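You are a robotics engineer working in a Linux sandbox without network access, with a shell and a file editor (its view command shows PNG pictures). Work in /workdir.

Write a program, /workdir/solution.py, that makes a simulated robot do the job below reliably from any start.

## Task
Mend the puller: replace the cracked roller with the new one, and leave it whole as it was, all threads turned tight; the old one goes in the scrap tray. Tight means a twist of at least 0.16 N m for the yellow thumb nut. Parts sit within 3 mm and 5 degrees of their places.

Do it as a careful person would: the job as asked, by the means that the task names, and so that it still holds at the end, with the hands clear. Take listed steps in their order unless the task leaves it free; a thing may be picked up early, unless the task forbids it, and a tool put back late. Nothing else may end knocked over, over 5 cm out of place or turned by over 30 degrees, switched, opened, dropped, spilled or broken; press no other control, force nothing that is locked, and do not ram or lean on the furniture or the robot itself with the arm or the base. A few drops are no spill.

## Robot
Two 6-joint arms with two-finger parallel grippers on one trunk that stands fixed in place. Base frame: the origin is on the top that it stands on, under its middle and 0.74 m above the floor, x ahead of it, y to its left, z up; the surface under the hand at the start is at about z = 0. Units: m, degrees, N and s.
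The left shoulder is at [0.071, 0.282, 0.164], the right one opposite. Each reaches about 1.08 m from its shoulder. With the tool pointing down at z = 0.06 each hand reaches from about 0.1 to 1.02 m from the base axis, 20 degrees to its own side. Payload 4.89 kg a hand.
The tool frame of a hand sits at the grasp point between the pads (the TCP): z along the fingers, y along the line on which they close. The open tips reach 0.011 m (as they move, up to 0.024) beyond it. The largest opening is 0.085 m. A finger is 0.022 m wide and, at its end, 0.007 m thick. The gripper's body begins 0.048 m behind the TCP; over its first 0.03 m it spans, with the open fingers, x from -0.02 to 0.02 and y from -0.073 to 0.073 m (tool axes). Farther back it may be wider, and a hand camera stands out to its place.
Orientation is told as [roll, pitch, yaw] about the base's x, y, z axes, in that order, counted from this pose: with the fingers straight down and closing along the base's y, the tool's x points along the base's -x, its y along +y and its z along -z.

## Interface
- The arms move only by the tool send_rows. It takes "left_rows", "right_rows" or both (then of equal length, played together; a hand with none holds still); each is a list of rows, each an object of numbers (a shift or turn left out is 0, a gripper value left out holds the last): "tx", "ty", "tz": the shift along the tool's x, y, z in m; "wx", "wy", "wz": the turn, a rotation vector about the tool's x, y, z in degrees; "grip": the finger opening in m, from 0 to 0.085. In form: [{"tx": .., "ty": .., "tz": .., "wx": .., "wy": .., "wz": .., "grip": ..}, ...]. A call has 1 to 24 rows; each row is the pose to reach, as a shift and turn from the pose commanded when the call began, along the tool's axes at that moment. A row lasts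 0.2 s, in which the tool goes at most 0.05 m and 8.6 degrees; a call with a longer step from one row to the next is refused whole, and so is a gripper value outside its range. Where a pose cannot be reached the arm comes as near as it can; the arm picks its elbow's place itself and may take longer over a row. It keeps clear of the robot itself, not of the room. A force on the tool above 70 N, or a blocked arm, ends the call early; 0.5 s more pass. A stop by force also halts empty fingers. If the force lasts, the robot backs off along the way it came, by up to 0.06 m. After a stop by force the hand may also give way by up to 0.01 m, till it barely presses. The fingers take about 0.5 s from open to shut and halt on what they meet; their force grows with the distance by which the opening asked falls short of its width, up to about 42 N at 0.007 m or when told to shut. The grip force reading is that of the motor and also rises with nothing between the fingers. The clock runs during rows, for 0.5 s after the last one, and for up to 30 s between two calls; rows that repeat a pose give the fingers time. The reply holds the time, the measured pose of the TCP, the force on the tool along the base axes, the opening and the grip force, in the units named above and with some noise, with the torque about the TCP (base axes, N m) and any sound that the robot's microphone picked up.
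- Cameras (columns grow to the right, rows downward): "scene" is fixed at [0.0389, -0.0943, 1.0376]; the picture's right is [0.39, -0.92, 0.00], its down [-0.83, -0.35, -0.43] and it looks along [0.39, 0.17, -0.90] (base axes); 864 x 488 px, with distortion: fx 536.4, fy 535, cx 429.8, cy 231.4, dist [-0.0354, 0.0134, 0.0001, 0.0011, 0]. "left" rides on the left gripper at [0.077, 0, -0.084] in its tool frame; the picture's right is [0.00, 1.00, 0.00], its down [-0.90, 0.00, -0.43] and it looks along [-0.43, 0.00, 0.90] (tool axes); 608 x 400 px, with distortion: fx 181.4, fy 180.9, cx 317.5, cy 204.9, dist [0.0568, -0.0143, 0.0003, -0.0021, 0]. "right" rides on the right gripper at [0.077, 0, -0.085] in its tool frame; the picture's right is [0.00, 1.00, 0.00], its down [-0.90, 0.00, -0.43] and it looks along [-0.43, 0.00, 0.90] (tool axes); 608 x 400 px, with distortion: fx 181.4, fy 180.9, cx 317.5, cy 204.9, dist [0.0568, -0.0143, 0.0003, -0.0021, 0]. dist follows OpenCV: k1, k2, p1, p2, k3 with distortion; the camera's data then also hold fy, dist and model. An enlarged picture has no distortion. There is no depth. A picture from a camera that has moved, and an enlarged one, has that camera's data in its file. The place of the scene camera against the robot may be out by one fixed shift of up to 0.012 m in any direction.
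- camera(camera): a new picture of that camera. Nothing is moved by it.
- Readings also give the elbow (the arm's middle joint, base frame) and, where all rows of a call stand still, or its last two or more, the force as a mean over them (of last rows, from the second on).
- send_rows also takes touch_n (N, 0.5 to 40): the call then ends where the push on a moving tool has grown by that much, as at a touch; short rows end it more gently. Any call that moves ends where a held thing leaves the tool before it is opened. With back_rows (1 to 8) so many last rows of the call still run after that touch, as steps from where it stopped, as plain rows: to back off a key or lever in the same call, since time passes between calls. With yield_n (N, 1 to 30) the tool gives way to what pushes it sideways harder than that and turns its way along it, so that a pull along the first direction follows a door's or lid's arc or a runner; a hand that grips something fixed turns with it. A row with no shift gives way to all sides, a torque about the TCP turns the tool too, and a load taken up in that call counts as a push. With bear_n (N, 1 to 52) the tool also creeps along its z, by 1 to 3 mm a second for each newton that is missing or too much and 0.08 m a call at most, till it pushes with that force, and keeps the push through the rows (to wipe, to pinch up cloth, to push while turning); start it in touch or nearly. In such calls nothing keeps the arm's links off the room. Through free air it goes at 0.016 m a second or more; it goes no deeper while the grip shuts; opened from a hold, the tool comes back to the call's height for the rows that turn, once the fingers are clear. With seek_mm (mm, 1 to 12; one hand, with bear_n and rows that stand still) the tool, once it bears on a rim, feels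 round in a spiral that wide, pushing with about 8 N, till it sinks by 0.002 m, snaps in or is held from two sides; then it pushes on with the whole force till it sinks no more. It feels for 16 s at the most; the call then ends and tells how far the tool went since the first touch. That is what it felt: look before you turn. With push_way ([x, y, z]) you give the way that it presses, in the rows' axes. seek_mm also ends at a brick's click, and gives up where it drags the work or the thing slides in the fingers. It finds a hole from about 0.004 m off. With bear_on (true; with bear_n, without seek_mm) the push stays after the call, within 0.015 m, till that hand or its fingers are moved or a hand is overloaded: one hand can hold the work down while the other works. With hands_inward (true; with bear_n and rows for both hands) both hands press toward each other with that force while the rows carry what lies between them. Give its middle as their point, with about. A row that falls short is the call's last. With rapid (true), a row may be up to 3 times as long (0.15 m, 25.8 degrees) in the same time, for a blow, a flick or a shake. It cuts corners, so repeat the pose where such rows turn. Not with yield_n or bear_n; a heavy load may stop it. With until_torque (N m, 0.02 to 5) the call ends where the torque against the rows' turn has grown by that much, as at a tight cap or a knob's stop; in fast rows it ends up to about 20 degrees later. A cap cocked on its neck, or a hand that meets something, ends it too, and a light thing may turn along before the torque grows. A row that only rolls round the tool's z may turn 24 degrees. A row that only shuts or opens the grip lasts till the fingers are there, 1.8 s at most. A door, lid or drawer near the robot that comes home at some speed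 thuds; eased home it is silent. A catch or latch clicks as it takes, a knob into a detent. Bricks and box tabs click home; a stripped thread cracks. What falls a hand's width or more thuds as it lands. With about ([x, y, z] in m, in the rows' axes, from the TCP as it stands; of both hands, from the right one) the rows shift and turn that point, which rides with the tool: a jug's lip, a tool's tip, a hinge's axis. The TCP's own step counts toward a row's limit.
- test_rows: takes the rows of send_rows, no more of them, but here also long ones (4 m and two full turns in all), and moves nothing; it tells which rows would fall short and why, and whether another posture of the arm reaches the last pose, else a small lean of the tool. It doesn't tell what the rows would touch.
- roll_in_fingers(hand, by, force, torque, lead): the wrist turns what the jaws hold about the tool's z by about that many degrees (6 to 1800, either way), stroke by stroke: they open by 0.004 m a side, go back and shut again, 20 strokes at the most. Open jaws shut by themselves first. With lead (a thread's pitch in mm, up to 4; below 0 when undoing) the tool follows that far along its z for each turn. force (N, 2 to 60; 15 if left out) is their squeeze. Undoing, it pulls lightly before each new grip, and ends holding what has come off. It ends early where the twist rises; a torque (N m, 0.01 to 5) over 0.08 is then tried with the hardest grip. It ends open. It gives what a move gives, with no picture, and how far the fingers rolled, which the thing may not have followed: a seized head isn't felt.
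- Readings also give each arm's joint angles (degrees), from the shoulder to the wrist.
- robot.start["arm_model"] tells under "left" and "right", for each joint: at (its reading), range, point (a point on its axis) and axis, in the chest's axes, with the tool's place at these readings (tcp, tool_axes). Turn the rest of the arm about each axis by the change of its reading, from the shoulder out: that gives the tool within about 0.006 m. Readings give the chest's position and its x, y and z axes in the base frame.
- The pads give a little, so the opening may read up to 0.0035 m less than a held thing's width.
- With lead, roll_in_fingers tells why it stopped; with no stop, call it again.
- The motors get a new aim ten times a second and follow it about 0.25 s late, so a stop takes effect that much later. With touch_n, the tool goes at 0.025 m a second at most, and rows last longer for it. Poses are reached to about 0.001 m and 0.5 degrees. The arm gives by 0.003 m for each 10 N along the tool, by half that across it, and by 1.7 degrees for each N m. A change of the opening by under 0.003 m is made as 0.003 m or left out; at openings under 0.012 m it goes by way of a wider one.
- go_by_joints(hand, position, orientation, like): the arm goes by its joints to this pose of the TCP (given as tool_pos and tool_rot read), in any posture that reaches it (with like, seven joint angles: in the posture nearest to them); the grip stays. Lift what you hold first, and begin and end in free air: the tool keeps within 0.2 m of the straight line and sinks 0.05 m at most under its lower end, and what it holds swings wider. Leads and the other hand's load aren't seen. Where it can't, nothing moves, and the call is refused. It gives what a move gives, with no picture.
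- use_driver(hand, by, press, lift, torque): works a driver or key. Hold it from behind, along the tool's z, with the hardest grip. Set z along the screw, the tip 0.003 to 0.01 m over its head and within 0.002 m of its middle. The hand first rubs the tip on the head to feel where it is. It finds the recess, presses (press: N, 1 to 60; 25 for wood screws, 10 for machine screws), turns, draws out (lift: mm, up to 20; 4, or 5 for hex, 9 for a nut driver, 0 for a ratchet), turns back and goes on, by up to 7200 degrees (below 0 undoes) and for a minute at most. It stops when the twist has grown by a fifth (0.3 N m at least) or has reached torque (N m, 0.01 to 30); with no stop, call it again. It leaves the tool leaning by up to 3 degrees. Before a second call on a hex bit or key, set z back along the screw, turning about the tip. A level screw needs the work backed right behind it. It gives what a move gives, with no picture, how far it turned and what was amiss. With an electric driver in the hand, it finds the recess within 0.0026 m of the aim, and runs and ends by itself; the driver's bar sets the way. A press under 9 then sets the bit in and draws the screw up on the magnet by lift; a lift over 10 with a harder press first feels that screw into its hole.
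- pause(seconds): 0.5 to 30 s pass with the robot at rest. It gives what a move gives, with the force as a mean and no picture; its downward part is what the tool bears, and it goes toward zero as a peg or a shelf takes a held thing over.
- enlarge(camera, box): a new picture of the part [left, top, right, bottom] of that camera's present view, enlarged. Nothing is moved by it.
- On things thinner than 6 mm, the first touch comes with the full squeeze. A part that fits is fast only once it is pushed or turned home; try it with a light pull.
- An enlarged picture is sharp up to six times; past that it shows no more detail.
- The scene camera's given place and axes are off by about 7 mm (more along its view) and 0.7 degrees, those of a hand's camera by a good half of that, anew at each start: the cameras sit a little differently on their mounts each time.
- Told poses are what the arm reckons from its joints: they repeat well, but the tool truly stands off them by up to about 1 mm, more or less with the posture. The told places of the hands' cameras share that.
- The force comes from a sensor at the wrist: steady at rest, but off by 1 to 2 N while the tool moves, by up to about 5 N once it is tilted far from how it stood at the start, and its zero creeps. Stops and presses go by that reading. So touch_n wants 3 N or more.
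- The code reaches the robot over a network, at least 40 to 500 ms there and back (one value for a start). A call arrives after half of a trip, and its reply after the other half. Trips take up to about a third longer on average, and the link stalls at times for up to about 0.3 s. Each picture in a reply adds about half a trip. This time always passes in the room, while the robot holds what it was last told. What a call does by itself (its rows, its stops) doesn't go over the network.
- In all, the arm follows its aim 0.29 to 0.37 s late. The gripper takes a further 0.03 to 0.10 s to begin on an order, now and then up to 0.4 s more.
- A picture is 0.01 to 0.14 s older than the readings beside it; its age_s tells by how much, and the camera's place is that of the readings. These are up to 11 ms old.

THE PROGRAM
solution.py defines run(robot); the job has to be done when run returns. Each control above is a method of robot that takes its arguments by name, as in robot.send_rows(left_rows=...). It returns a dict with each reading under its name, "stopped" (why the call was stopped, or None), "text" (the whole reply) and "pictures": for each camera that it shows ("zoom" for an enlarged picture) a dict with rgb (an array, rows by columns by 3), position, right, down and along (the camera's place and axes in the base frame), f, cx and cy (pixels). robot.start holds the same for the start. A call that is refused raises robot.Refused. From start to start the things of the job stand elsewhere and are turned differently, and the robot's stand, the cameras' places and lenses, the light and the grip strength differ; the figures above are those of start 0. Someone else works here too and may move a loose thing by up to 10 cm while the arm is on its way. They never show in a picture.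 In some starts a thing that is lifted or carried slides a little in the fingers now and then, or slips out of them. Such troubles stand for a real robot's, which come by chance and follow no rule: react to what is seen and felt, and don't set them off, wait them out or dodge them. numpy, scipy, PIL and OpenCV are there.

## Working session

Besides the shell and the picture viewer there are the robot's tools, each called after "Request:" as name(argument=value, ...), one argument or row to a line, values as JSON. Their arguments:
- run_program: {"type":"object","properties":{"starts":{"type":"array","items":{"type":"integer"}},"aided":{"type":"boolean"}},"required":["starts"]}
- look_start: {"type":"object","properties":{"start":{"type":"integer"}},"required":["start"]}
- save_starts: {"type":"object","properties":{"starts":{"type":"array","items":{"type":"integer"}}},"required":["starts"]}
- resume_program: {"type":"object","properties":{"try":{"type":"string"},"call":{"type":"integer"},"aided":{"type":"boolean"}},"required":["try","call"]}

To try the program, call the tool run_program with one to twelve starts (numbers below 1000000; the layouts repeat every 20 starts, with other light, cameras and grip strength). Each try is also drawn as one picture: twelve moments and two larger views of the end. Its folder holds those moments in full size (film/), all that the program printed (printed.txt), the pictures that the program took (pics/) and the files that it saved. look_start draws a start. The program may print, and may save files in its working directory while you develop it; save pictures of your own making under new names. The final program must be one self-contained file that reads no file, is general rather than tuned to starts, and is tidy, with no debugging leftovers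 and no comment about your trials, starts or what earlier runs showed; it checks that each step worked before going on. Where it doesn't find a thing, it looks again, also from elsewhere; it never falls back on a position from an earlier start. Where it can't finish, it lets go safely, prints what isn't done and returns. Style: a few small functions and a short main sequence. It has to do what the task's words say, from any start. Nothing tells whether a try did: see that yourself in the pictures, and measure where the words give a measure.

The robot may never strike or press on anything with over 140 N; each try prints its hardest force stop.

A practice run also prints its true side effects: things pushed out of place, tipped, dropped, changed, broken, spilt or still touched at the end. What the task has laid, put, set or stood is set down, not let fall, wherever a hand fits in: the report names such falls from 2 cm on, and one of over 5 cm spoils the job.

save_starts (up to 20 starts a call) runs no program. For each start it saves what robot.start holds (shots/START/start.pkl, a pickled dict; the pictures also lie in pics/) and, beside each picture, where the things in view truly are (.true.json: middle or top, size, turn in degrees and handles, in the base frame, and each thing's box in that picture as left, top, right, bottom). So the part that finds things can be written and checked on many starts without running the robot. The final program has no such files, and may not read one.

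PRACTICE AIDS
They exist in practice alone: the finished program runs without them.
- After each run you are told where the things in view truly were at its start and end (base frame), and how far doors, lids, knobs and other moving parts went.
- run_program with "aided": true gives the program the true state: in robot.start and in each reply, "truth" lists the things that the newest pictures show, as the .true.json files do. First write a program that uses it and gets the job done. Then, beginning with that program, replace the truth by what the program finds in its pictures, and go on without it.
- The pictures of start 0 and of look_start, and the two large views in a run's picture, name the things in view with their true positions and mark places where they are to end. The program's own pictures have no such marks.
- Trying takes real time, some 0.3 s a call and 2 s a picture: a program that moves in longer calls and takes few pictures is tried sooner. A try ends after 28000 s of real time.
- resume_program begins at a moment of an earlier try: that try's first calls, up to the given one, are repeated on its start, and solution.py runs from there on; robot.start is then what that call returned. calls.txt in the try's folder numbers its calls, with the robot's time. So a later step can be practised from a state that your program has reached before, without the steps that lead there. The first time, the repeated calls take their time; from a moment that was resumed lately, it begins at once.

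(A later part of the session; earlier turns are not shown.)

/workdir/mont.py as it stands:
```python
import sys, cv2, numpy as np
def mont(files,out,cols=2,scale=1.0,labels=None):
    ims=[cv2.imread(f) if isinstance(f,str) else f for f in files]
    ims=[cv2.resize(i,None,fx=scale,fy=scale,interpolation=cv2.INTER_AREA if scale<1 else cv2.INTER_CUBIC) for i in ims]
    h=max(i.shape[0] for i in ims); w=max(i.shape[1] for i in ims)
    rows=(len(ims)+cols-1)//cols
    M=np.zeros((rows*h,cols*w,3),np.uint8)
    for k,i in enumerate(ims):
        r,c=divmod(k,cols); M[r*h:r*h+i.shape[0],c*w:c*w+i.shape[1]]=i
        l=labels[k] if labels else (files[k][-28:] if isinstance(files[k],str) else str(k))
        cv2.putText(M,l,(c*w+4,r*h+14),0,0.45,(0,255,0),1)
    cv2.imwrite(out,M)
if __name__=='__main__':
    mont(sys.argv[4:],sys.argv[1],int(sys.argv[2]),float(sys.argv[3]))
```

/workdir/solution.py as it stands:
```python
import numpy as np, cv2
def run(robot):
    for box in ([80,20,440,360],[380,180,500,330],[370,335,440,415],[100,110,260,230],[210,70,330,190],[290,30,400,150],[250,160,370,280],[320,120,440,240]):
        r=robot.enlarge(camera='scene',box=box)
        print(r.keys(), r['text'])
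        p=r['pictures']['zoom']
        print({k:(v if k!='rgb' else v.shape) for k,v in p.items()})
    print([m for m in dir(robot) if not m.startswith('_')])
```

View /workdir/v/a.png

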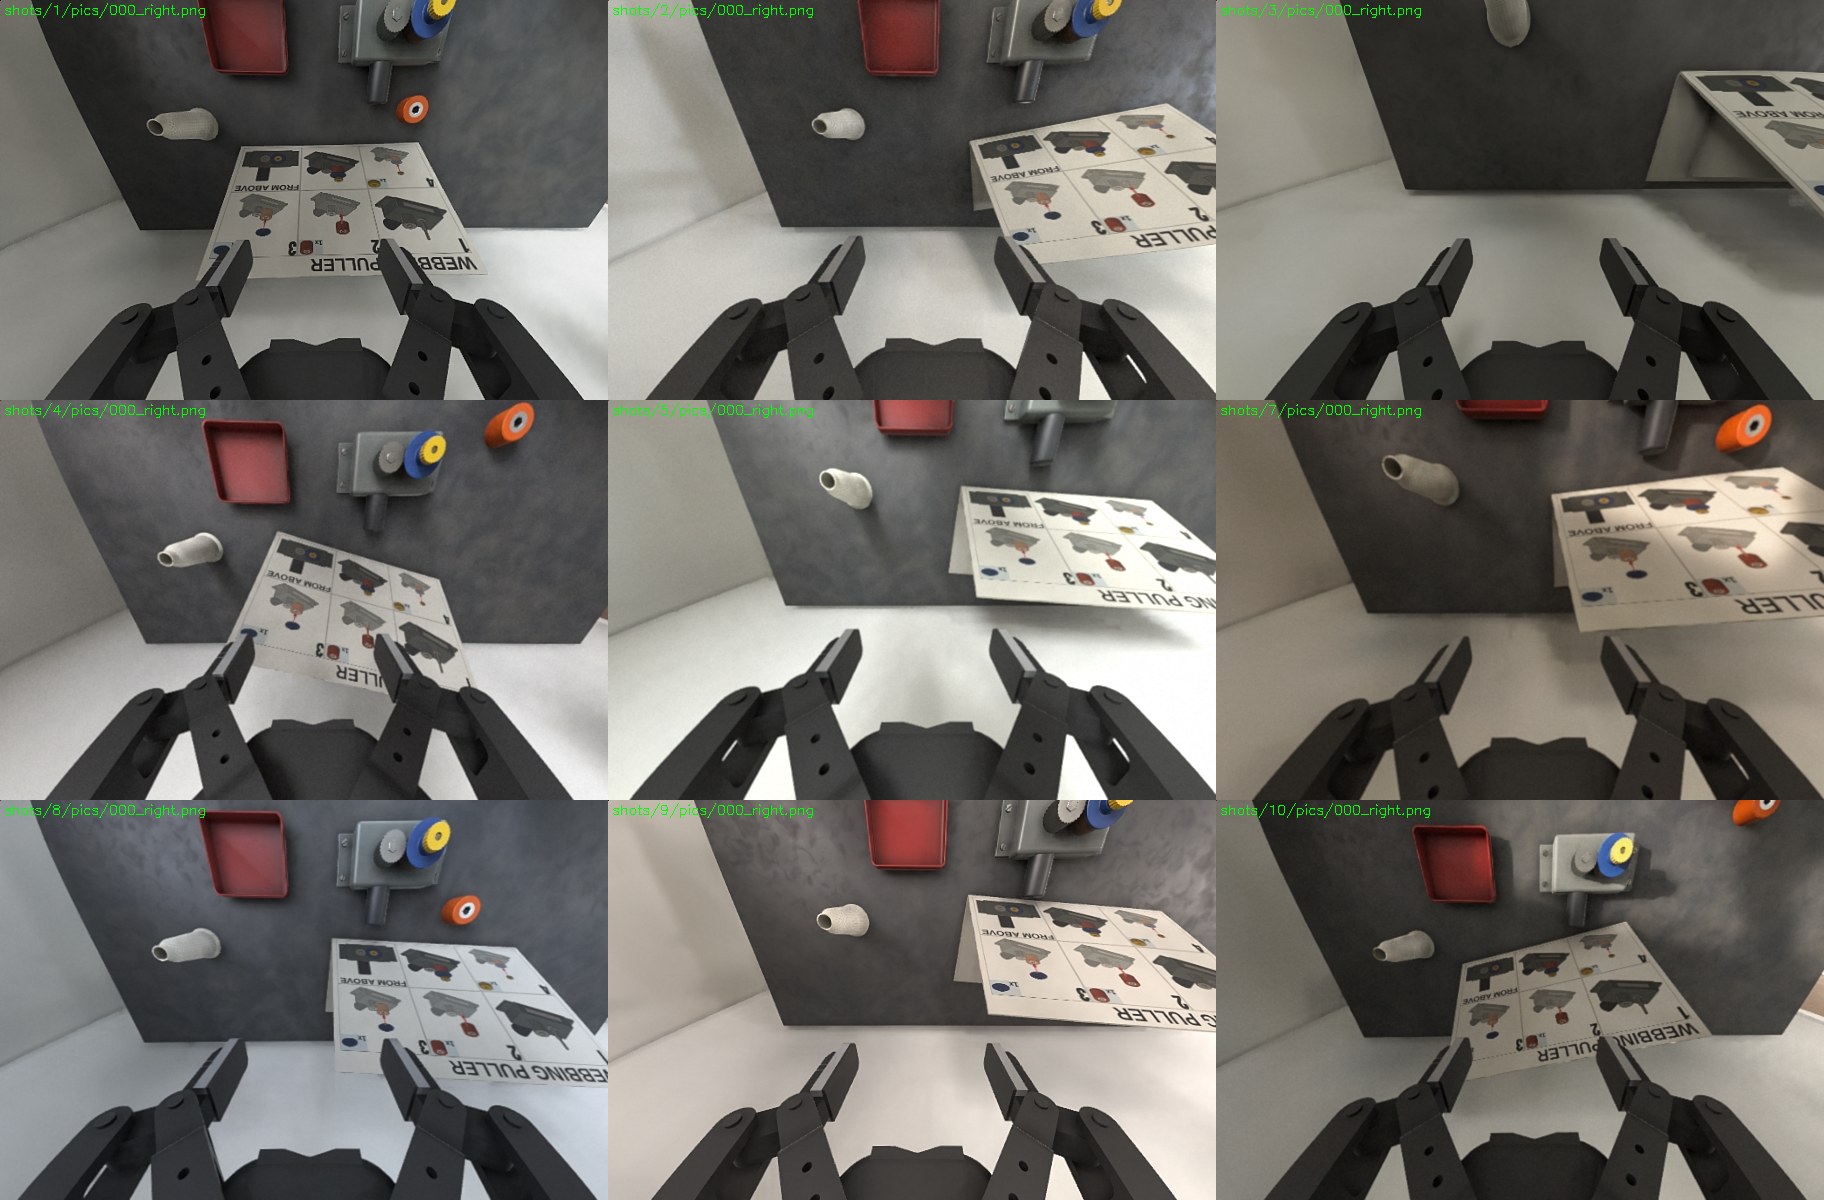

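```bash
cd /workdir; cat > lib0.py <<'E'
import time, pickle
import numpy as np, cv2
from scipy.spatial.transform import Rotation as Rot
np.set_printoptions(precision=4,suppress=True,linewidth=200)
DOWN=np.diag([-1.,1,-1])
def rot(yaw=0,pitch=0,roll=0): return Rot.from_euler('xyz',[roll,pitch,yaw],degrees=True).as_matrix()@DOWN
class Arm:
    def __init__(s,robot,hand):
        s.r=robot; s.h=hand; s.last=robot.start; s.sync()
    def pos(s): return np.array(s.last[s.h+'_tool_pos'])
    def ori(s):
        a=s.last[s.h+'_tool_rot']; return rot(a[2],a[1],a[0])
    def sync(s): s.p=s.pos(); s.R=s.ori()
    def g(s,k): return np.array(s.last[s.h+'_'+k])
    def row(s,p,R,grip=None):
        t=s.R.T@(p-s.p); w=Rot.from_matrix(s.R.T@R).as_rotvec(degrees=True)
        d=dict(zip(('tx','ty','tz','wx','wy','wz'),map(float,[*t,*w])))
        if grip is not None: d['grip']=float(grip)
        return d
    def path(s,p,R,step=0.045,astep=8):
        w=Rot.from_matrix(s.R.T@R).as_rotvec()
        n=max(1,int(np.ceil(max(np.linalg.norm(p-s.p)/step,np.degrees(np.linalg.norm(w))/astep))))
        return [(s.p+(p-s.p)*k/n,s.R@Rot.from_rotvec(w*k/n).as_matrix()) for k in range(1,n+1)]
    def move(s,p=None,R=None,grip=None,step=0.045,astep=8,hold=0,**kw):
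        p=s.p if p is None else np.array(p,float); R=s.R if R is None else R
        P=s.path(p,R,step,astep); P+= [P[-1]]*hold
        while P:
            c,P=P[:24],P[24:]
            s.last=s.r.send_rows(**{s.h+'_rows':[s.row(a,b,grip) for a,b in c]},**kw)
            s.p,s.R=c[-1]
            if s.last['stopped']:
                s.sync(); break
        return s.last
    def test(s,p,R):
        return s.r.test_rows(**{s.h+'_rows':[s.row(np.array(p,float),R)]})
    def show(s,tag=''):
        l=s.last;h=s.h
        print(tag,'t',l['time'],'pos',l[h+'_tool_pos'],l[h+'_tool_rot'],'F',l[h+'_force'],'T',l[h+'_torque'],'op',l[h+'_opening'],l[h+'_gripper_force'],'J',l[h+'_joint angles'],'stop',l['stopped'])
        extra=[x for x in l['text'].split('\n') if not x.startswith(('left_','right_','time','chest'))]
        if extra: print('    ',extra)
def truth(r,name):
    for t in r['truth']:
        if t['name']==name and 'centre' in t: return t
E
cat > body.py <<'E'
def run(robot):
    print(robot.start['truth'])
    L=Arm(robot,'left'); R=Arm(robot,'right')
    T=robot.start['truth']
    if isinstance(T,dict): print(T.keys())
    n=np.array(truth(robot.start,'yellow thumb nut')['centre'])
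    nr=np.array(truth(robot.start,'new roller')['centre'])
    t0=time.time()
    L.move([0.3,0.3,0.33]); L.show(); print(time.time()-t0, L.last['pictures'].keys(), L.last['text'])
    R.move([0.35,-0.35,0.35]); R.show()
    for nm,p in (('nut',n),('old',n-[0,0,0.04]),('new',nr+[0,0,0.01]),('tray',n+[0,-0.294,-0.08])):
        for A in (L,R):
            for yaw in (-135,-90,-45,0,45,90,135,179):
                r=A.test(p,rot(yaw)); print(nm,A.h,yaw,r['text'][:330])
    print(r)
E
cat lib0.py body.py > solution.py
```

```text
(no output)
```

Request:
run_program(
  starts=[18,11,17],
  aided=true,
)

```text
start 18: the program ran to its end; ended at 28 s after 66 calls; force stops 0; side effects: none; picture: runs/003_start18/film.png
truly, at the start (base frame, m): new roller middle [0.163, 0.274, 0.02], turned 131.0 degrees; guide flange middle [0.15, 0.124, 0.098], turned -90.0 degrees; yellow thumb nut middle [0.15, 0.124, 0.114], turned -90.0 degrees; cracked roller middle [0.15, 0.124, 0.07], turned -90.0 degrees; scrap tray top [0.15, -0.17, 0.004], turned 90.0 degrees; leaflet middle [0.415, -0.008, 0.133], turned -93.0 degrees
truly, at the end (base frame, m): new roller middle [0.163, 0.274, 0.02], turned 131.0 degrees; guide flange middle [0.15, 0.124, 0.098], turned -90.0 degrees; yellow thumb nut middle [0.15, 0.124, 0.114], turned -90.0 degrees; cracked roller middle [0.15, 0.124, 0.07], turned -90.0 degrees; scrap tray top [0.15, -0.17, 0.004], turned 90.0 degrees; thread cone middle [0.303, -0.3, 0.068], turned 3.0 degrees; leaflet middle [0.415, -0.008, 0.133], turned -93.0 degrees; scrap tray middle [0.15, -0.17, 0.015], turned -90.0 degrees
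tray left 45 left hand would fall short: row 1 (row 1: the arm would meet the other arm; short by 0.049 m and 4.0 degrees; no clear posture reaches the last pose from here; it does with the tool turned by [-21.0, -21.0, 0.0] degrees about the base axes)
tray left 90 left hand would fall short: row 1 (row 1: the arm would meet the other arm; short by 0.057 m and 9.0 degrees; no clear posture reaches the last pose from here; it does with the tool turned by [-30.0, 0.0, 0.0] degrees about the base axes)
tray left 135 left hand would fall short: row 1 (row 1: joint 6 at its end (1 is at the shoulder); short by 0.094 m and 22.0 degrees; no clear posture reaches the last pose from here; it does with the tool turned by [-11.0, -11.0, 0.0] degrees about the base axes)
tray left 179 left hand would fall short: row 1 (row 1: joint 6 at its end (1 is at the shoulder); short by 0.189 m and 59.0 degrees; no clear posture reaches the last pose from here; it does with the tool turned by [-15.0, 0.0, 0.0] degrees about the base axes)
tray right -135 every row is in reach
tray right -90 every row is in reach
tray right -45 every row is in reach
tray right 0 every row is in reach
tray right 45 every row is in reach
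tray right 90 every row is in reach
tray right 135 every row is in reach
tray right 179 every row is in reach
{'stopped': None, 'text': 'every row is in reach', 'every row is in reach': '', 'truth': [{'name': 'new roller', 'centre': [0.163, 0.274, 0.02], 'size': [0.05, 0.05, 0.04], 'yaw': 131.0, 'tilt': 0, 'foot_top_z': [0.0, 0.04]}, {'name': 'guide flange', 'centre': [0.15, 0.124, 0.098], 'size': [0.058, 0.058, 0.016], 'yaw': -90.0, 'tilt': 0, 'foot_top_z': [0.09, 0.106]}, {'name': 'yellow thumb nut', 'centre': [0.15, 0.124, 0.114], 'size': [0.03, 0.03, 0.016], 'yaw': -90.0, 'tilt': 0, 'foot_top_z': [0.106, 0.122]}, {'name': 'cracked roller', 'centre': [0.15, 0.124, 0.07], 'size': [0.05, 0.05, 0.04], 'yaw': -90.0, 'tilt': 0, 'foot_top_z': [0.05, 0.09]}, {'name': 'scrap tray', 'top': [0.15, -0.17, 0.004], 'size': [0.11, 0.11], 'yaw': 90.0}, {'name': 'thread cone', 'centre': [0.303, -0.3, 0.068], 'size': [0.066, 0.066, 0.135], 'yaw': 3.0, 'tilt': 0, 'foot_top_z': [0.0, 0.135]}, {'name': 'leaflet', 'centre': [0.415, -0.008, 0.133], 'size': [0.42, 0.193, 0.265], 'yaw': -93.0, 'tilt': 0, 'foot_top_z': [0.0, 0.265]}, {'name': 'scrap tray', 'centre': [0.15, -0.17, 0.015], 'size': [0.14, 0.12, 0.03], 'yaw': -90.0, 'tilt': 0, 'foot_top_z': [0.0, 0.03]}], 'pictures': {}}

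start 11: the program ran to its end; ended at 14 s after 66 calls; force stops 0; side effects: none; picture: runs/003_start11/film.png
truly, at the start (base frame, m): new roller middle [0.05, 0.21, 0.02], turned -44.0 degrees; guide flange middle [0.2, -0.026, 0.098], turned -90.0 degrees; yellow thumb nut middle [0.2, -0.026, 0.114], turned -90.0 degrees; cracked roller middle [0.2, -0.026, 0.07], turned -90.0 degrees; scrap tray top [0.2, -0.32, 0.004], turned 90.0 degrees; leaflet middle [0.496, -0.183, 0.133], turned -90.0 degrees; thread cone middle [0.353, -0.45, 0.068], turned 3.0 degrees
truly, at the end (base frame, m): new roller middle [0.05, 0.21, 0.02], turned -44.0 degrees; guide flange middle [0.2, -0.026, 0.098], turned -90.0 degrees; yellow thumb nut middle [0.2, -0.026, 0.114], turned -90.0 degrees; cracked roller middle [0.2, -0.026, 0.07], turned -90.0 degrees; scrap tray top [0.2, -0.32, 0.004], turned 90.0 degrees; thread cone middle [0.353, -0.45, 0.068], turned 3.0 degrees; leaflet middle [0.496, -0.183, 0.133], turned -90.0 degrees; scrap tray middle [0.2, -0.32, 0.015], turned -90.0 degrees
hes the last pose from here; it does with the tool turned by [-11.0, 11.0, 0.0] degrees about the base axes)
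tray right 90 right hand would fall short: row 1 (row 1: the arm would meet the robot's body; short by 0.118 m and 31.0 degrees; no clear posture reaches the last pose from here; it does with the tool turned by [-11.0, -11.0, 0.0] degrees about the base axes)
tray right 135 right hand would fall short: row 1 (row 1: the arm would meet the robot's body; short by 0.117 m and 45.0 degrees; no clear posture reaches the last pose from here; it does with the tool turned by [-11.0, 11.0, 0.0] degrees about the base axes)
tray right 179 right hand would fall short: row 1 (row 1: the arm would meet the robot's body; short by 0.073 m and 37.0 degrees; no clear posture reaches the last pose from here; it does with the tool turned by [-15.0, 0.0, 0.0] degrees about the base axes)
{'stopped': None, 'text': "right hand would fall short: row 1 (row 1: the arm would meet the robot's body; short by 0.073 m and 37.0 degrees; no clear posture reaches the last pose from here; it does with the tool turned by [-15.0, 0.0, 0.0] degrees about the base axes)", 'right hand would fall short': "row 1 (row 1: the arm would meet the robot's body; short by 0.073 m and 37.0 degrees; no clear posture reaches the last pose from here; it does with the tool turned by [-15.0, 0.0, 0.0] degrees about the base axes)", 'truth': [{'name': 'new roller', 'centre': [0.05, 0.21, 0.02], 'size': [0.05, 0.05, 0.04], 'yaw': -44.0, 'tilt': 0, 'foot_top_z': [0.0, 0.04]}, {'name': 'guide flange', 'centre': [0.2, -0.026, 0.098], 'size': [0.058, 0.058, 0.016], 'yaw': -90.0, 'tilt': 0, 'foot_top_z': [0.09, 0.106]}, {'name': 'yellow thumb nut', 'centre': [0.2, -0.026, 0.114], 'size': [0.03, 0.03, 0.016], 'yaw': -90.0, 'tilt': 0, 'foot_top_z': [0.106, 0.122]}, {'name': 'cracked roller', 'centre': [0.2, -0.026, 0.07], 'size': [0.05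, 0.05, 0.04], 'yaw': -90.0, 'tilt': 0, 'foot_top_z': [0.05, 0.09]}, {'name': 'scrap tray', 'top': [0.2, -0.32, 0.004], 'size': [0.11, 0.11], 'yaw': 90.0}, {'name': 'thread cone', 'centre': [0.353, -0.45, 0.068], 'size': [0.066, 0.066, 0.135], 'yaw': 3.0, 'tilt': 0, 'foot_top_z': [0.0, 0.135]}, {'name': 'leaflet', 'centre': [0.496, -0.183, 0.133], 'size': [0.42, 0.193, 0.265], 'yaw': -90.0, 'tilt': 0, 'foot_top_z': [0.0, 0.265]}, {'name': 'scrap tray', 'centre': [0.2, -0.32, 0.015], 'size': [0.14, 0.12, 0.03], 'yaw': -90.0, 'tilt': 0, 'foot_top_z': [0.0, 0.03]}], 'pictures': {}}

start 17: the program ran to its end; ended at 10 s after 66 calls; force stops 0; side effects: none; picture: runs/003_start17/film.png
truly, at the start (base frame, m): new roller middle [0.104, 0.051, 0.02], turned -65.0 degrees; guide flange middle [0.2, 0.024, 0.098], turned -90.0 degrees; yellow thumb nut middle [0.2, 0.024, 0.114], turned -90.0 degrees; cracked roller middle [0.2, 0.024, 0.07], turned -90.0 degrees; scrap tray top [0.2, -0.27, 0.004], turned 90.0 degrees; leaflet middle [0.462, -0.118, 0.133], turned -100.0 degrees; thread cone middle [0.353, -0.4, 0.068], turned 3.0 degrees
truly, at the end (base frame, m): new roller middle [0.104, 0.051, 0.02], turned -65.0 degrees; guide flange middle [0.2, 0.024, 0.098], turned -90.0 degrees; yellow thumb nut middle [0.2, 0.024, 0.114], turned -90.0 degrees; cracked roller middle [0.2, 0.024, 0.07], turned -90.0 degrees; scrap tray top [0.2, -0.27, 0.004], turned 90.0 degrees; thread cone middle [0.353, -0.4, 0.068], turned 3.0 degrees; leaflet middle [0.462, -0.118, 0.133], turned -100.0 degrees; scrap tray middle [0.2, -0.27, 0.015], turned -90.0 degrees
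hes the last pose from here; it does with the tool turned by [-15.0, 0.0, 0.0] degrees about the base axes)
tray right 90 right hand would fall short: row 1 (row 1: the arm would meet the robot's body; short by 0.035 m and 9.0 degrees; no clear posture reaches the last pose from here; it does with the tool turned by [0.0, -15.0, 0.0] degrees about the base axes)
tray right 135 right hand would fall short: row 1 (row 1: the arm would meet the robot's body; short by 0.036 m and 13.0 degrees; no clear posture reaches the last pose from here; it does with the tool turned by [0.0, -15.0, 0.0] degrees about the base axes)
tray right 179 right hand would fall short: row 1 (row 1: the arm would meet the robot's body; short by 0.035 m and 18.0 degrees; no clear posture reaches the last pose from here; it does with the tool turned by [-11.0, -10.0, 0.0] degrees about the base axes)
{'stopped': None, 'text': "right hand would fall short: row 1 (row 1: the arm would meet the robot's body; short by 0.035 m and 18.0 degrees; no clear posture reaches the last pose from here; it does with the tool turned by [-11.0, -10.0, 0.0] degrees about the base axes)", 'right hand would fall short': "row 1 (row 1: the arm would meet the robot's body; short by 0.035 m and 18.0 degrees; no clear posture reaches the last pose from here; it does with the tool turned by [-11.0, -10.0, 0.0] degrees about the base axes)", 'truth': [{'name': 'new roller', 'centre': [0.104, 0.051, 0.02], 'size': [0.05, 0.05, 0.04], 'yaw': -65.0, 'tilt': 0, 'foot_top_z': [0.0, 0.04]}, {'name': 'guide flange', 'centre': [0.2, 0.024, 0.098], 'size': [0.058, 0.058, 0.016], 'yaw': -90.0, 'tilt': 0, 'foot_top_z': [0.09, 0.106]}, {'name': 'yellow thumb nut', 'centre': [0.2, 0.024, 0.114], 'size': [0.03, 0.03, 0.016], 'yaw': -90.0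, 'tilt': 0, 'foot_top_z': [0.106, 0.122]}, {'name': 'cracked roller', 'centre': [0.2, 0.024, 0.07], 'size': [0.05, 0.05, 0.04], 'yaw': -90.0, 'tilt': 0, 'foot_top_z': [0.05, 0.09]}, {'name': 'scrap tray', 'top': [0.2, -0.27, 0.004], 'size': [0.11, 0.11], 'yaw': 90.0}, {'name': 'thread cone', 'centre': [0.353, -0.4, 0.068], 'size': [0.066, 0.066, 0.135], 'yaw': 3.0, 'tilt': 0, 'foot_top_z': [0.0, 0.135]}, {'name': 'leaflet', 'centre': [0.462, -0.118, 0.133], 'size': [0.42, 0.193, 0.265], 'yaw': -100.0, 'tilt': 0, 'foot_top_z': [0.0, 0.265]}, {'name': 'scrap tray', 'centre': [0.2, -0.27, 0.015], 'size': [0.14, 0.12, 0.03], 'yaw': -90.0, 'tilt': 0, 'foot_top_z': [0.0, 0.03]}], 'pictures': {}}
```

```bash
cd /workdir; sed -n 2,24p runs/003_start18/printed.txt | cut -c1-400; for s in 18 11 17; do echo == $s; grep -E '^(nut|old|new|tray) ' runs/003_start$s/printed.txt | sed -E 's/(left|right) hand would fall short: row 1 \(row 1: //; s/every row is in reach/OK/; s/no clear posture reaches the last pose from here; it does with the tool turned by/lean/; s/degrees about the base axes\)//; s/the arm would meet/meet/; s/ \(1 is at the shoulder\)//' | grep -v '^old' | grep -v '^new right' ; done; ls runs/003_start18/pics
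```

```text
 t 2.6 pos [0.2992, 0.3007, 0.3296] [0.3, -0.1, 0.0] F [1.0, 0.0, 0.0] T [0.01, 0.15, 0.01] op 0.0851 0.2 J [-3.3, -36.9, 0.0, 117.0, 80.3, 90.2, -3.3] stop None
     ["left joints allow a turn about the tool's z of: [170.0, -170.0]", 'head pan, tilt: [16.3, 71.7]']
1.1117639541625977 dict_keys([]) time: 2.6
left_tool_pos: [0.2992, 0.3007, 0.3296]
left_tool_rot: [0.3, -0.1, 0.0]
left_force: [1.0, 0.0, 0.0]
left_torque: [0.01, 0.15, 0.01]
left_opening: 0.0851
left_gripper_force: 0.2
left_joint angles: [-3.3, -36.9, 0.0, 117.0, 80.3, 90.2, -3.3]
left_elbow: [-0.194, 0.3981, 0.504]
right_tool_pos: [0.4743, 0.0137, 0.3954]
right_tool_rot: [0.0, 0.0, 0.0]
right_force: [0.0, -0.1, 0.0]
right_torque: [0.02, 0.0, 0.0]
right_opening: 0.0851
right_gripper_force: 0.0
right_joint angles: [33.4, 13.2, 0.0, 68.0, 81.2, 90.0, 33.4]
right_elbow: [0.1372, -0.3611, 0.5781]
left joints allow a turn about the tool's z of: [170.0, -170.0]
chest position: [-0.0, -0.0001, 0.1638]
chest axes: [[1.0, 0.0, 0.0], [0.0, 1.0, 0.0], [0.0, 0.0, 1.0]]
head pan, tilt: [16.3, 71.7]
== 18
nut left -135 OK
nut left -90 OK
nut left -45 OK
nut left 0 OK
nut left 45 OK
nut left 90 OK
nut left 135 joint 6 at its end; short by 0.012 m and 5.0 degrees; another posture of the arm reaches the last pose)
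nut left 179 joint 6 at its end; short by 0.071 m and 40.0 degrees; another posture of the arm reaches the last pose)
nut right -135 joint 6 at its end; short by 0.082 m and 20.0 degrees; another posture of the arm reaches the last pose)
nut right -90 OK
nut right -45 OK
nut right 0 OK
nut right 45 OK
nut right 90 OK
nut right 135 OK
nut right 179 OK
new left -135 meet the robot's body; short by 0.134 m and 55.0 degrees; lean [11.0, 11.0, 0.0] 
new left -90 meet the robot's body; short by 0.117 m and 32.0 degrees; lean [11.0, 11.0, 0.0] 
new left -45 meet the robot's body; short by 0.103 m and 14.0 degrees; lean [11.0, 11.0, 0.0] 
new left 0 meet the robot's body; short by 0.117 m and 0.0 degrees; lean [21.0, 21.0, 0.0] 
new left 45 meet the robot's body; short by 0.1 m and 14.0 degrees; lean [11.0, 11.0, 0.0] 
new left 90 meet the robot's body; short by 0.117 m and 32.0 degrees; lean [11.0, 11.0, 0.0] 
new left 135 meet the robot's body; short by 0.134 m and 55.0 degrees; lean [11.0, -11.0, 0.0] 
new left 179 meet the robot's body; short by 0.133 m and 72.0 degrees; lean [15.0, 0.0, 0.0] 
tray left -135 meet the other arm; short by 0.009 m and 2.0 degrees; lean [-11.0, -11.0, 0.0] 
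tray left -90 meet the other arm; short by 0.009 m and 1.0 degrees; lean [0.0, 15.0, 0.0] 
tray left -45 meet the other arm; short by 0.018 m and 1.0 degrees; lean [-11.0, 11.0, 0.0] 
tray left 0 meet the other arm; short by 0.016 m and 0.0 degrees; lean [-15.0, 0.0, 0.0] 
tray left 45 meet the other arm; short by 0.049 m and 4.0 degrees; lean [-21.0, -21.0, 0.0] 
tray left 90 meet the other arm; short by 0.057 m and 9.0 degrees; lean [-30.0, 0.0, 0.0] 
tray left 135 joint 6 at its end; short by 0.094 m and 22.0 degrees; lean [-11.0, -11.0, 0.0] 
tray left 179 joint 6 at its end; short by 0.189 m and 59.0 degrees; lean [-15.0, 0.0, 0.0] 
tray right -135 OK
tray right -90 OK
tray right -45 OK
tray right 0 OK
tray right 45 OK
tray right 90 OK
tray right 135 OK
tray right 179 OK
== 11
nut left -135 OK
nut left -90 OK
nut left -45 OK
nut left 0 OK
nut left 45 OK
nut left 90 OK
nut left 135 joint 6 at its end; short by 0.036 m and 12.0 degrees; another posture of the arm reaches the last pose)
nut left 179 joint 6 at its end; short by 0.11 m and 49.0 degrees; another posture of the arm reaches the last pose)
nut right -135 joint 6 at its end; short by 0.026 m and 8.0 degrees; another posture of the arm reaches the last pose)
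nut right -90 OK
nut right -45 OK
nut right 0 OK
nut right 45 OK
nut right 90 OK
nut right 135 OK
nut right 179 OK
new left -135 meet the robot's body; short by 0.176 m and 60.0 degrees; lean [11.0, 11.0, 0.0] 
new left -90 meet the robot's body; short by 0.118 m and 27.0 degrees; lean [11.0, 11.0, 0.0] 
new left -45 meet the robot's body; short by 0.154 m and 17.0 degrees; lean [11.0, 11.0, 0.0] 
new left 0 meet the robot's body; short by 0.149 m and 0.0 degrees; lean [11.0, 11.0, 0.0] 
new left 45 meet the robot's body; short by 0.149 m and 17.0 degrees; lean [-11.0, -11.0, 0.0] 
new left 90 meet the robot's body; short by 0.182 m and 41.0 degrees; lean [-11.0, -11.0, 0.0] 
new left 135 meet the robot's body; short by 0.191 m and 64.0 degrees; lean [11.0, -11.0, 0.0] 
new left 179 meet the robot's body; short by 0.188 m and 84.0 degrees; lean [15.0, 0.0, 0.0] 
tray left -135 meet the other arm; short by 0.1 m and 20.0 degrees; lean [-21.0, 21.0, 0.0] 
tray left -90 meet the other arm; short by 0.138 m and 18.0 degrees; no clear posture reaches the last pose from here)
tray left -45 meet the other arm; short by 0.139 m and 9.0 degrees; lean [-21.0, 21.0, 0.0] 
tray left 0 meet the other arm; short by 0.135 m and 0.0 degrees; no clear posture reaches the last pose from here)
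tray left 45 meet the other arm; short by 0.158 m and 11.0 degrees; lean [-21.0, 21.0, 0.0] 
tray left 90 meet the other arm; short by 0.105 m and 14.0 degrees; no clear posture reaches the last pose from here)
tray left 135 meet the other arm; short by 0.138 m and 27.0 degrees; lean [0.0, 15.0, 0.0] 
tray left 179 joint 6 at its end; short by 0.237 m and 62.0 degrees; lean [-21.0, 22.0, 0.0] 
tray right -135 meet the robot's body; short by 0.118 m and 45.0 degrees; lean [-11.0, -11.0, 0.0] 
tray right -90 meet the robot's body; short by 0.086 m and 22.0 degrees; lean [-11.0, -11.0, 0.0] 
tray right -45 meet the robot's body; short by 0.106 m and 13.0 degrees; lean [-11.0, 11.0, 0.0] 
tray right 0 meet the robot's body; short by 0.107 m and 0.0 degrees; lean [-30.0, 0.0, 0.0] 
tray right 45 meet the robot's body; short by 0.081 m and 11.0 degrees; lean [-11.0, 11.0, 0.0] 
tray right 90 meet the robot's body; short by 0.118 m and 31.0 degrees; lean [-11.0, -11.0, 0.0] 
tray right 135 meet the robot's body; short by 0.117 m and 45.0 degrees; lean [-11.0, 11.0, 0.0] 
tray right 179 meet the robot's body; short by 0.073 m and 37.0 degrees; lean [-15.0, 0.0, 0.0] 
== 17
nut left -135 OK
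nut left -90 OK
nut left -45 OK
nut left 0 OK
nut left 45 OK
nut left 90 OK
nut left 135 joint 6 at its end; short by 0.024 m and 9.0 degrees; another posture of the arm reaches the last pose)
nut left 179 joint 6 at its end; short by 0.092 m and 45.0 degrees; another posture of the arm reaches the last pose)
nut right -135 joint 6 at its end; short by 0.04 m and 11.0 degrees; another posture of the arm reaches the last pose)
nut right -90 OK
nut right -45 OK
nut right 0 OK
nut right 45 OK
nut right 90 OK
nut right 135 OK
nut right 179 OK
new left -135 OK
new left -90 OK
new left -45 OK
new left 0 OK
new left 45 OK
new left 90 OK
new left 135 joint 6 at its end; short by 0.051 m and 15.0 degrees; another posture of the arm reaches the last pose)
new left 179 joint 6 at its end; short by 0.122 m and 50.0 degrees; another posture of the arm reaches the last pose)
tray left -135 meet the other arm; short by 0.067 m and 14.0 degrees; lean [0.0, 15.0, 0.0] 
tray left -90 meet the other arm; short by 0.083 m and 11.0 degrees; no clear posture reaches the last pose from here)
tray left -45 meet the other arm; short by 0.091 m and 6.0 degrees; lean [0.0, 30.0, 0.0] 
tray left 0 meet the other arm; short by 0.086 m and 0.0 degrees; no clear posture reaches the last pose from here)
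tray left 45 meet the other arm; short by 0.12 m and 8.0 degrees; lean [0.0, 30.0, 0.0] 
tray left 90 meet the other arm; short by 0.061 m and 8.0 degrees; no clear posture reaches the last pose from here)
tray left 135 joint 6 at its end; short by 0.106 m and 22.0 degrees; lean [0.0, 30.0, 0.0] 
tray left 179 joint 6 at its end; short by 0.216 m and 60.0 degrees; lean [-21.0, 22.0, 0.0] 
tray right -135 meet the robot's body; short by 0.036 m and 13.0 degrees; lean [0.0, -15.0, 0.0] 
tray right -90 meet the robot's body; short by 0.035 m and 9.0 degrees; lean [0.0, 15.0, 0.0] 
tray right -45 meet the robot's body; short by 0.035 m and 4.0 degrees; lean [-11.0, 11.0, 0.0] 
tray right 0 meet the robot's body; short by 0.08 m and 0.0 degrees; lean [-15.0, 0.0, 0.0] 
tray right 45 meet the robot's body; short by 0.035 m and 4.0 degrees; lean [-15.0, 0.0, 0.0] 
tray right 90 meet the robot's body; short by 0.035 m and 9.0 degrees; lean [0.0, -15.0, 0.0] 
tray right 135 meet the robot's body; short by 0.036 m and 13.0 degrees; lean [0.0, -15.0, 0.0] 
tray right 179 meet the robot's body; short by 0.035 m and 18.0 degrees; lean [-11.0, -10.0, 0.0] 
000_left.json
000_left.png
000_right.json
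000_right.png
000_scene.json
000_scene.png
```

```bash
cd /workdir; for s in 18 11 17; do echo == $s; grep -E '^(new right|old) ' runs/003_start$s/printed.txt | sed -E 's/(left|right) hand would fall short: row 1 \(row 1: //; s/every row is in reach/OK/; s/no clear posture reaches the last pose from here; it does with the tool turned by/lean/; s/degrees about the base axes\)//; s/the arm would meet/meet/; s/ \(1 is at the shoulder\)//' | grep -v 'old.*OK' ; done
```

```text
== 18
old left 135 joint 6 at its end; short by 0.013 m and 5.0 degrees; another posture of the arm reaches the last pose)
old left 179 joint 6 at its end; short by 0.077 m and 40.0 degrees; another posture of the arm reaches the last pose)
old right -135 joint 6 at its end; short by 0.084 m and 20.0 degrees; another posture of the arm reaches the last pose)
new right -135 joint 6 at its end; short by 0.125 m and 24.0 degrees; lean [0.0, 30.0, 0.0] 
new right -90 meet the other arm; short by 0.095 m and 12.0 degrees; no clear posture reaches the last pose from here)
new right -45 meet the other arm; short by 0.132 m and 8.0 degrees; lean [0.0, 30.0, 0.0] 
new right 0 meet the other arm; short by 0.097 m and 0.0 degrees; no clear posture reaches the last pose from here)
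new right 45 meet the other arm; short by 0.106 m and 7.0 degrees; lean [0.0, 30.0, 0.0] 
new right 90 meet the other arm; short by 0.097 m and 12.0 degrees; no clear posture reaches the last pose from here)
new right 135 meet the other arm; short by 0.085 m and 15.0 degrees; lean [0.0, 30.0, 0.0] 
new right 179 meet the other arm; short by 0.085 m and 21.0 degrees; lean [1.0, 30.0, 0.0] 
== 11
old left 135 joint 6 at its end; short by 0.038 m and 12.0 degrees; another posture of the arm reaches the last pose)
old left 179 joint 6 at its end; short by 0.116 m and 49.0 degrees; another posture of the arm reaches the last pose)
old right -135 joint 6 at its end; short by 0.028 m and 8.0 degrees; another posture of the arm reaches the last pose)
new right -135 joint 6 at its end; short by 0.149 m and 28.0 degrees; no clear posture reaches the last pose from here)
new right -90 meet the other arm; short by 0.13 m and 17.0 degrees; no clear posture reaches the last pose from here)
new right -45 meet the other arm; short by 0.107 m and 7.0 degrees; no clear posture reaches the last pose from here)
new right 0 meet the other arm; short by 0.099 m and 0.0 degrees; no clear posture reaches the last pose from here)
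new right 45 meet the other arm; short by 0.089 m and 6.0 degrees; no clear posture reaches the last pose from here)
new right 90 meet the other arm; short by 0.083 m and 10.0 degrees; no clear posture reaches the last pose from here)
new right 135 meet the other arm; short by 0.083 m and 15.0 degrees; no clear posture reaches the last pose from here)
new right 179 meet the other arm; short by 0.09 m and 23.0 degrees; no clear posture reaches the last pose from here)
== 17
old left 135 joint 6 at its end; short by 0.025 m and 9.0 degrees; another posture of the arm reaches the last pose)
old left 179 joint 6 at its end; short by 0.098 m and 45.0 degrees; another posture of the arm reaches the last pose)
old right -135 joint 6 at its end; short by 0.041 m and 11.0 degrees; another posture of the arm reaches the last pose)
new right -135 joint 6 at its end; short by 0.084 m and 20.0 degrees; another posture of the arm reaches the last pose)
new right -90 OK
new right -45 OK
new right 0 OK
new right 45 OK
new right 90 OK
new right 135 OK
new right 179 OK
```

View /workdir/runs/003_start11/film.png

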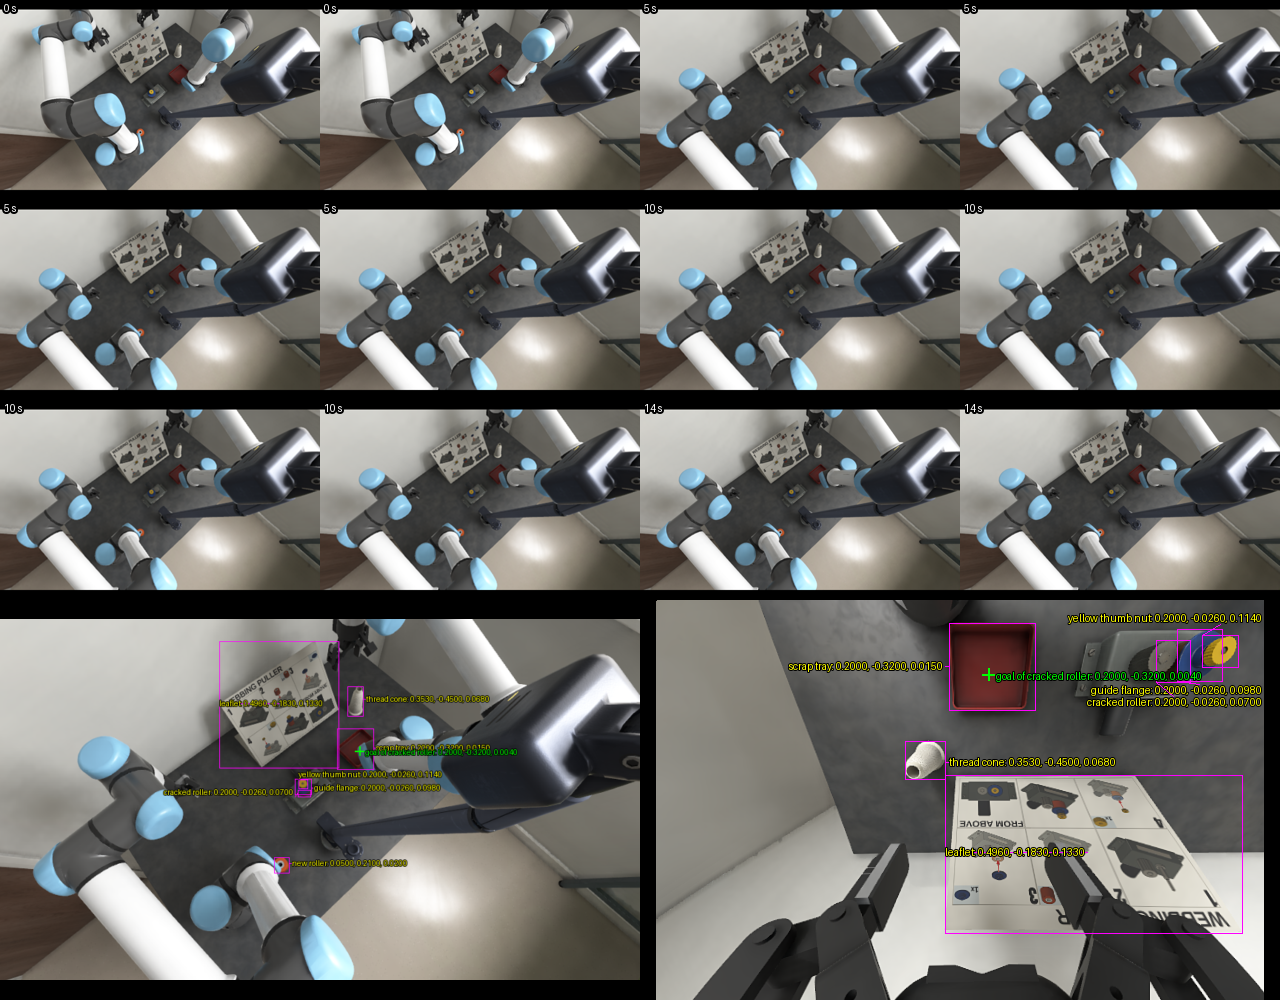

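```bash
cd /workdir; cat > geo.py <<'E'
import pickle,json,numpy as np,cv2
np.set_printoptions(precision=4,suppress=True,linewidth=200)
def start(i): return pickle.load(open(f'shots/{i}/start.pkl','rb'))
def true(i):
    d={}
    for c in ('scene','right','left'):
        for t in json.load(open(f'shots/{i}/pics/000_{c}.true.json'))['things']:
            if 'centre' in t: d[t['name']]=t
    return d
def load(path):
    p=json.load(open(path.replace('.png','.json')))
    for k in ('position','right','down','along'): p[k]=np.array(p[k])
    p['rgb']=cv2.imread(path)[:,:,::-1].copy(); return p
def K(p): return np.array([[p['f'],0,p['cx']],[0,p.get('fy',p['f']),p['cy']],[0,0,1.]])
def D(p): return np.array(p.get('dist',[0]*5),float)
def A(p): return np.array([p['right'],p['down'],p['along']])
def ray(p,uv):
    n=cv2.undistortPoints(np.array(uv,float).reshape(-1,1,2),K(p),D(p)).reshape(-1,2)
    return np.c_[n,np.ones(len(n))]@A(p)
def onz(p,uv,z):
    d=ray(p,uv); return p['position']+d*((z-p['position'][2])/d[:,2])[:,None]
def proj(p,X):
    c=(np.array(X,float).reshape(-1,3)-p['position'])@A(p).T
    return cv2.projectPoints(c,np.zeros(3),np.zeros(3),K(p),D(p))[0].reshape(-1,2)
def ortho(p,x0,x1,y0,y1,z,res):
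    xs=np.arange(x1,x0,-res); ys=np.arange(y1,y0,-res)
    X,Y=np.meshgrid(xs,ys,indexing='ij'); P=np.c_[X.ravel(),Y.ravel(),np.full(X.size,z)]
    c=(P-p['position'])@A(p).T
    uv=proj(p,P); bad=(c[:,2]<=0.01)|(np.hypot(c[:,0],c[:,1])>2.1*c[:,2]); uv[bad]=-10
    uv=uv.reshape(*X.shape,2).astype(np.float32)
    return cv2.remap(p['rgb'],uv[...,0],uv[...,1],cv2.INTER_LINEAR)
E
python3 -c "
from geo import *
from mont import mont
ims=[]
for i,z in ((9,0),(9,-0.74),(11,0),(11,-0.74),(12,0),(8,-0.74)):
    s=start(i);p=s['pictures']['scene'];n=true(i)['yellow thumb nut']['centre']
    im=ortho(p,n[0]-0.8,n[0]+0.6,n[1]-1.2,n[1]+0.9,z,0.0025)[:,:,::-1].copy()
    for x in np.arange(-0.8,0.6,0.1):
        v=int((0.6-x)/0.0025); cv2.line(im,(0,v),(im.shape[1],v),(0,120,0),1); cv2.putText(im,'%.1f'%x,(0,v),0,0.4,(0,255,255))
    for y in np.arange(-1.2,0.9,0.1):
        u=int((0.9-y)/0.0025); cv2.line(im,(u,0),(u,im.shape[0]),(0,120,0),1); cv2.putText(im,'%.1f'%y,(u,555),0,0.4,(0,255,255))
    ims.append(im)
mont(ims,'v/a.png',2)
"
```

```text
(no output)
```

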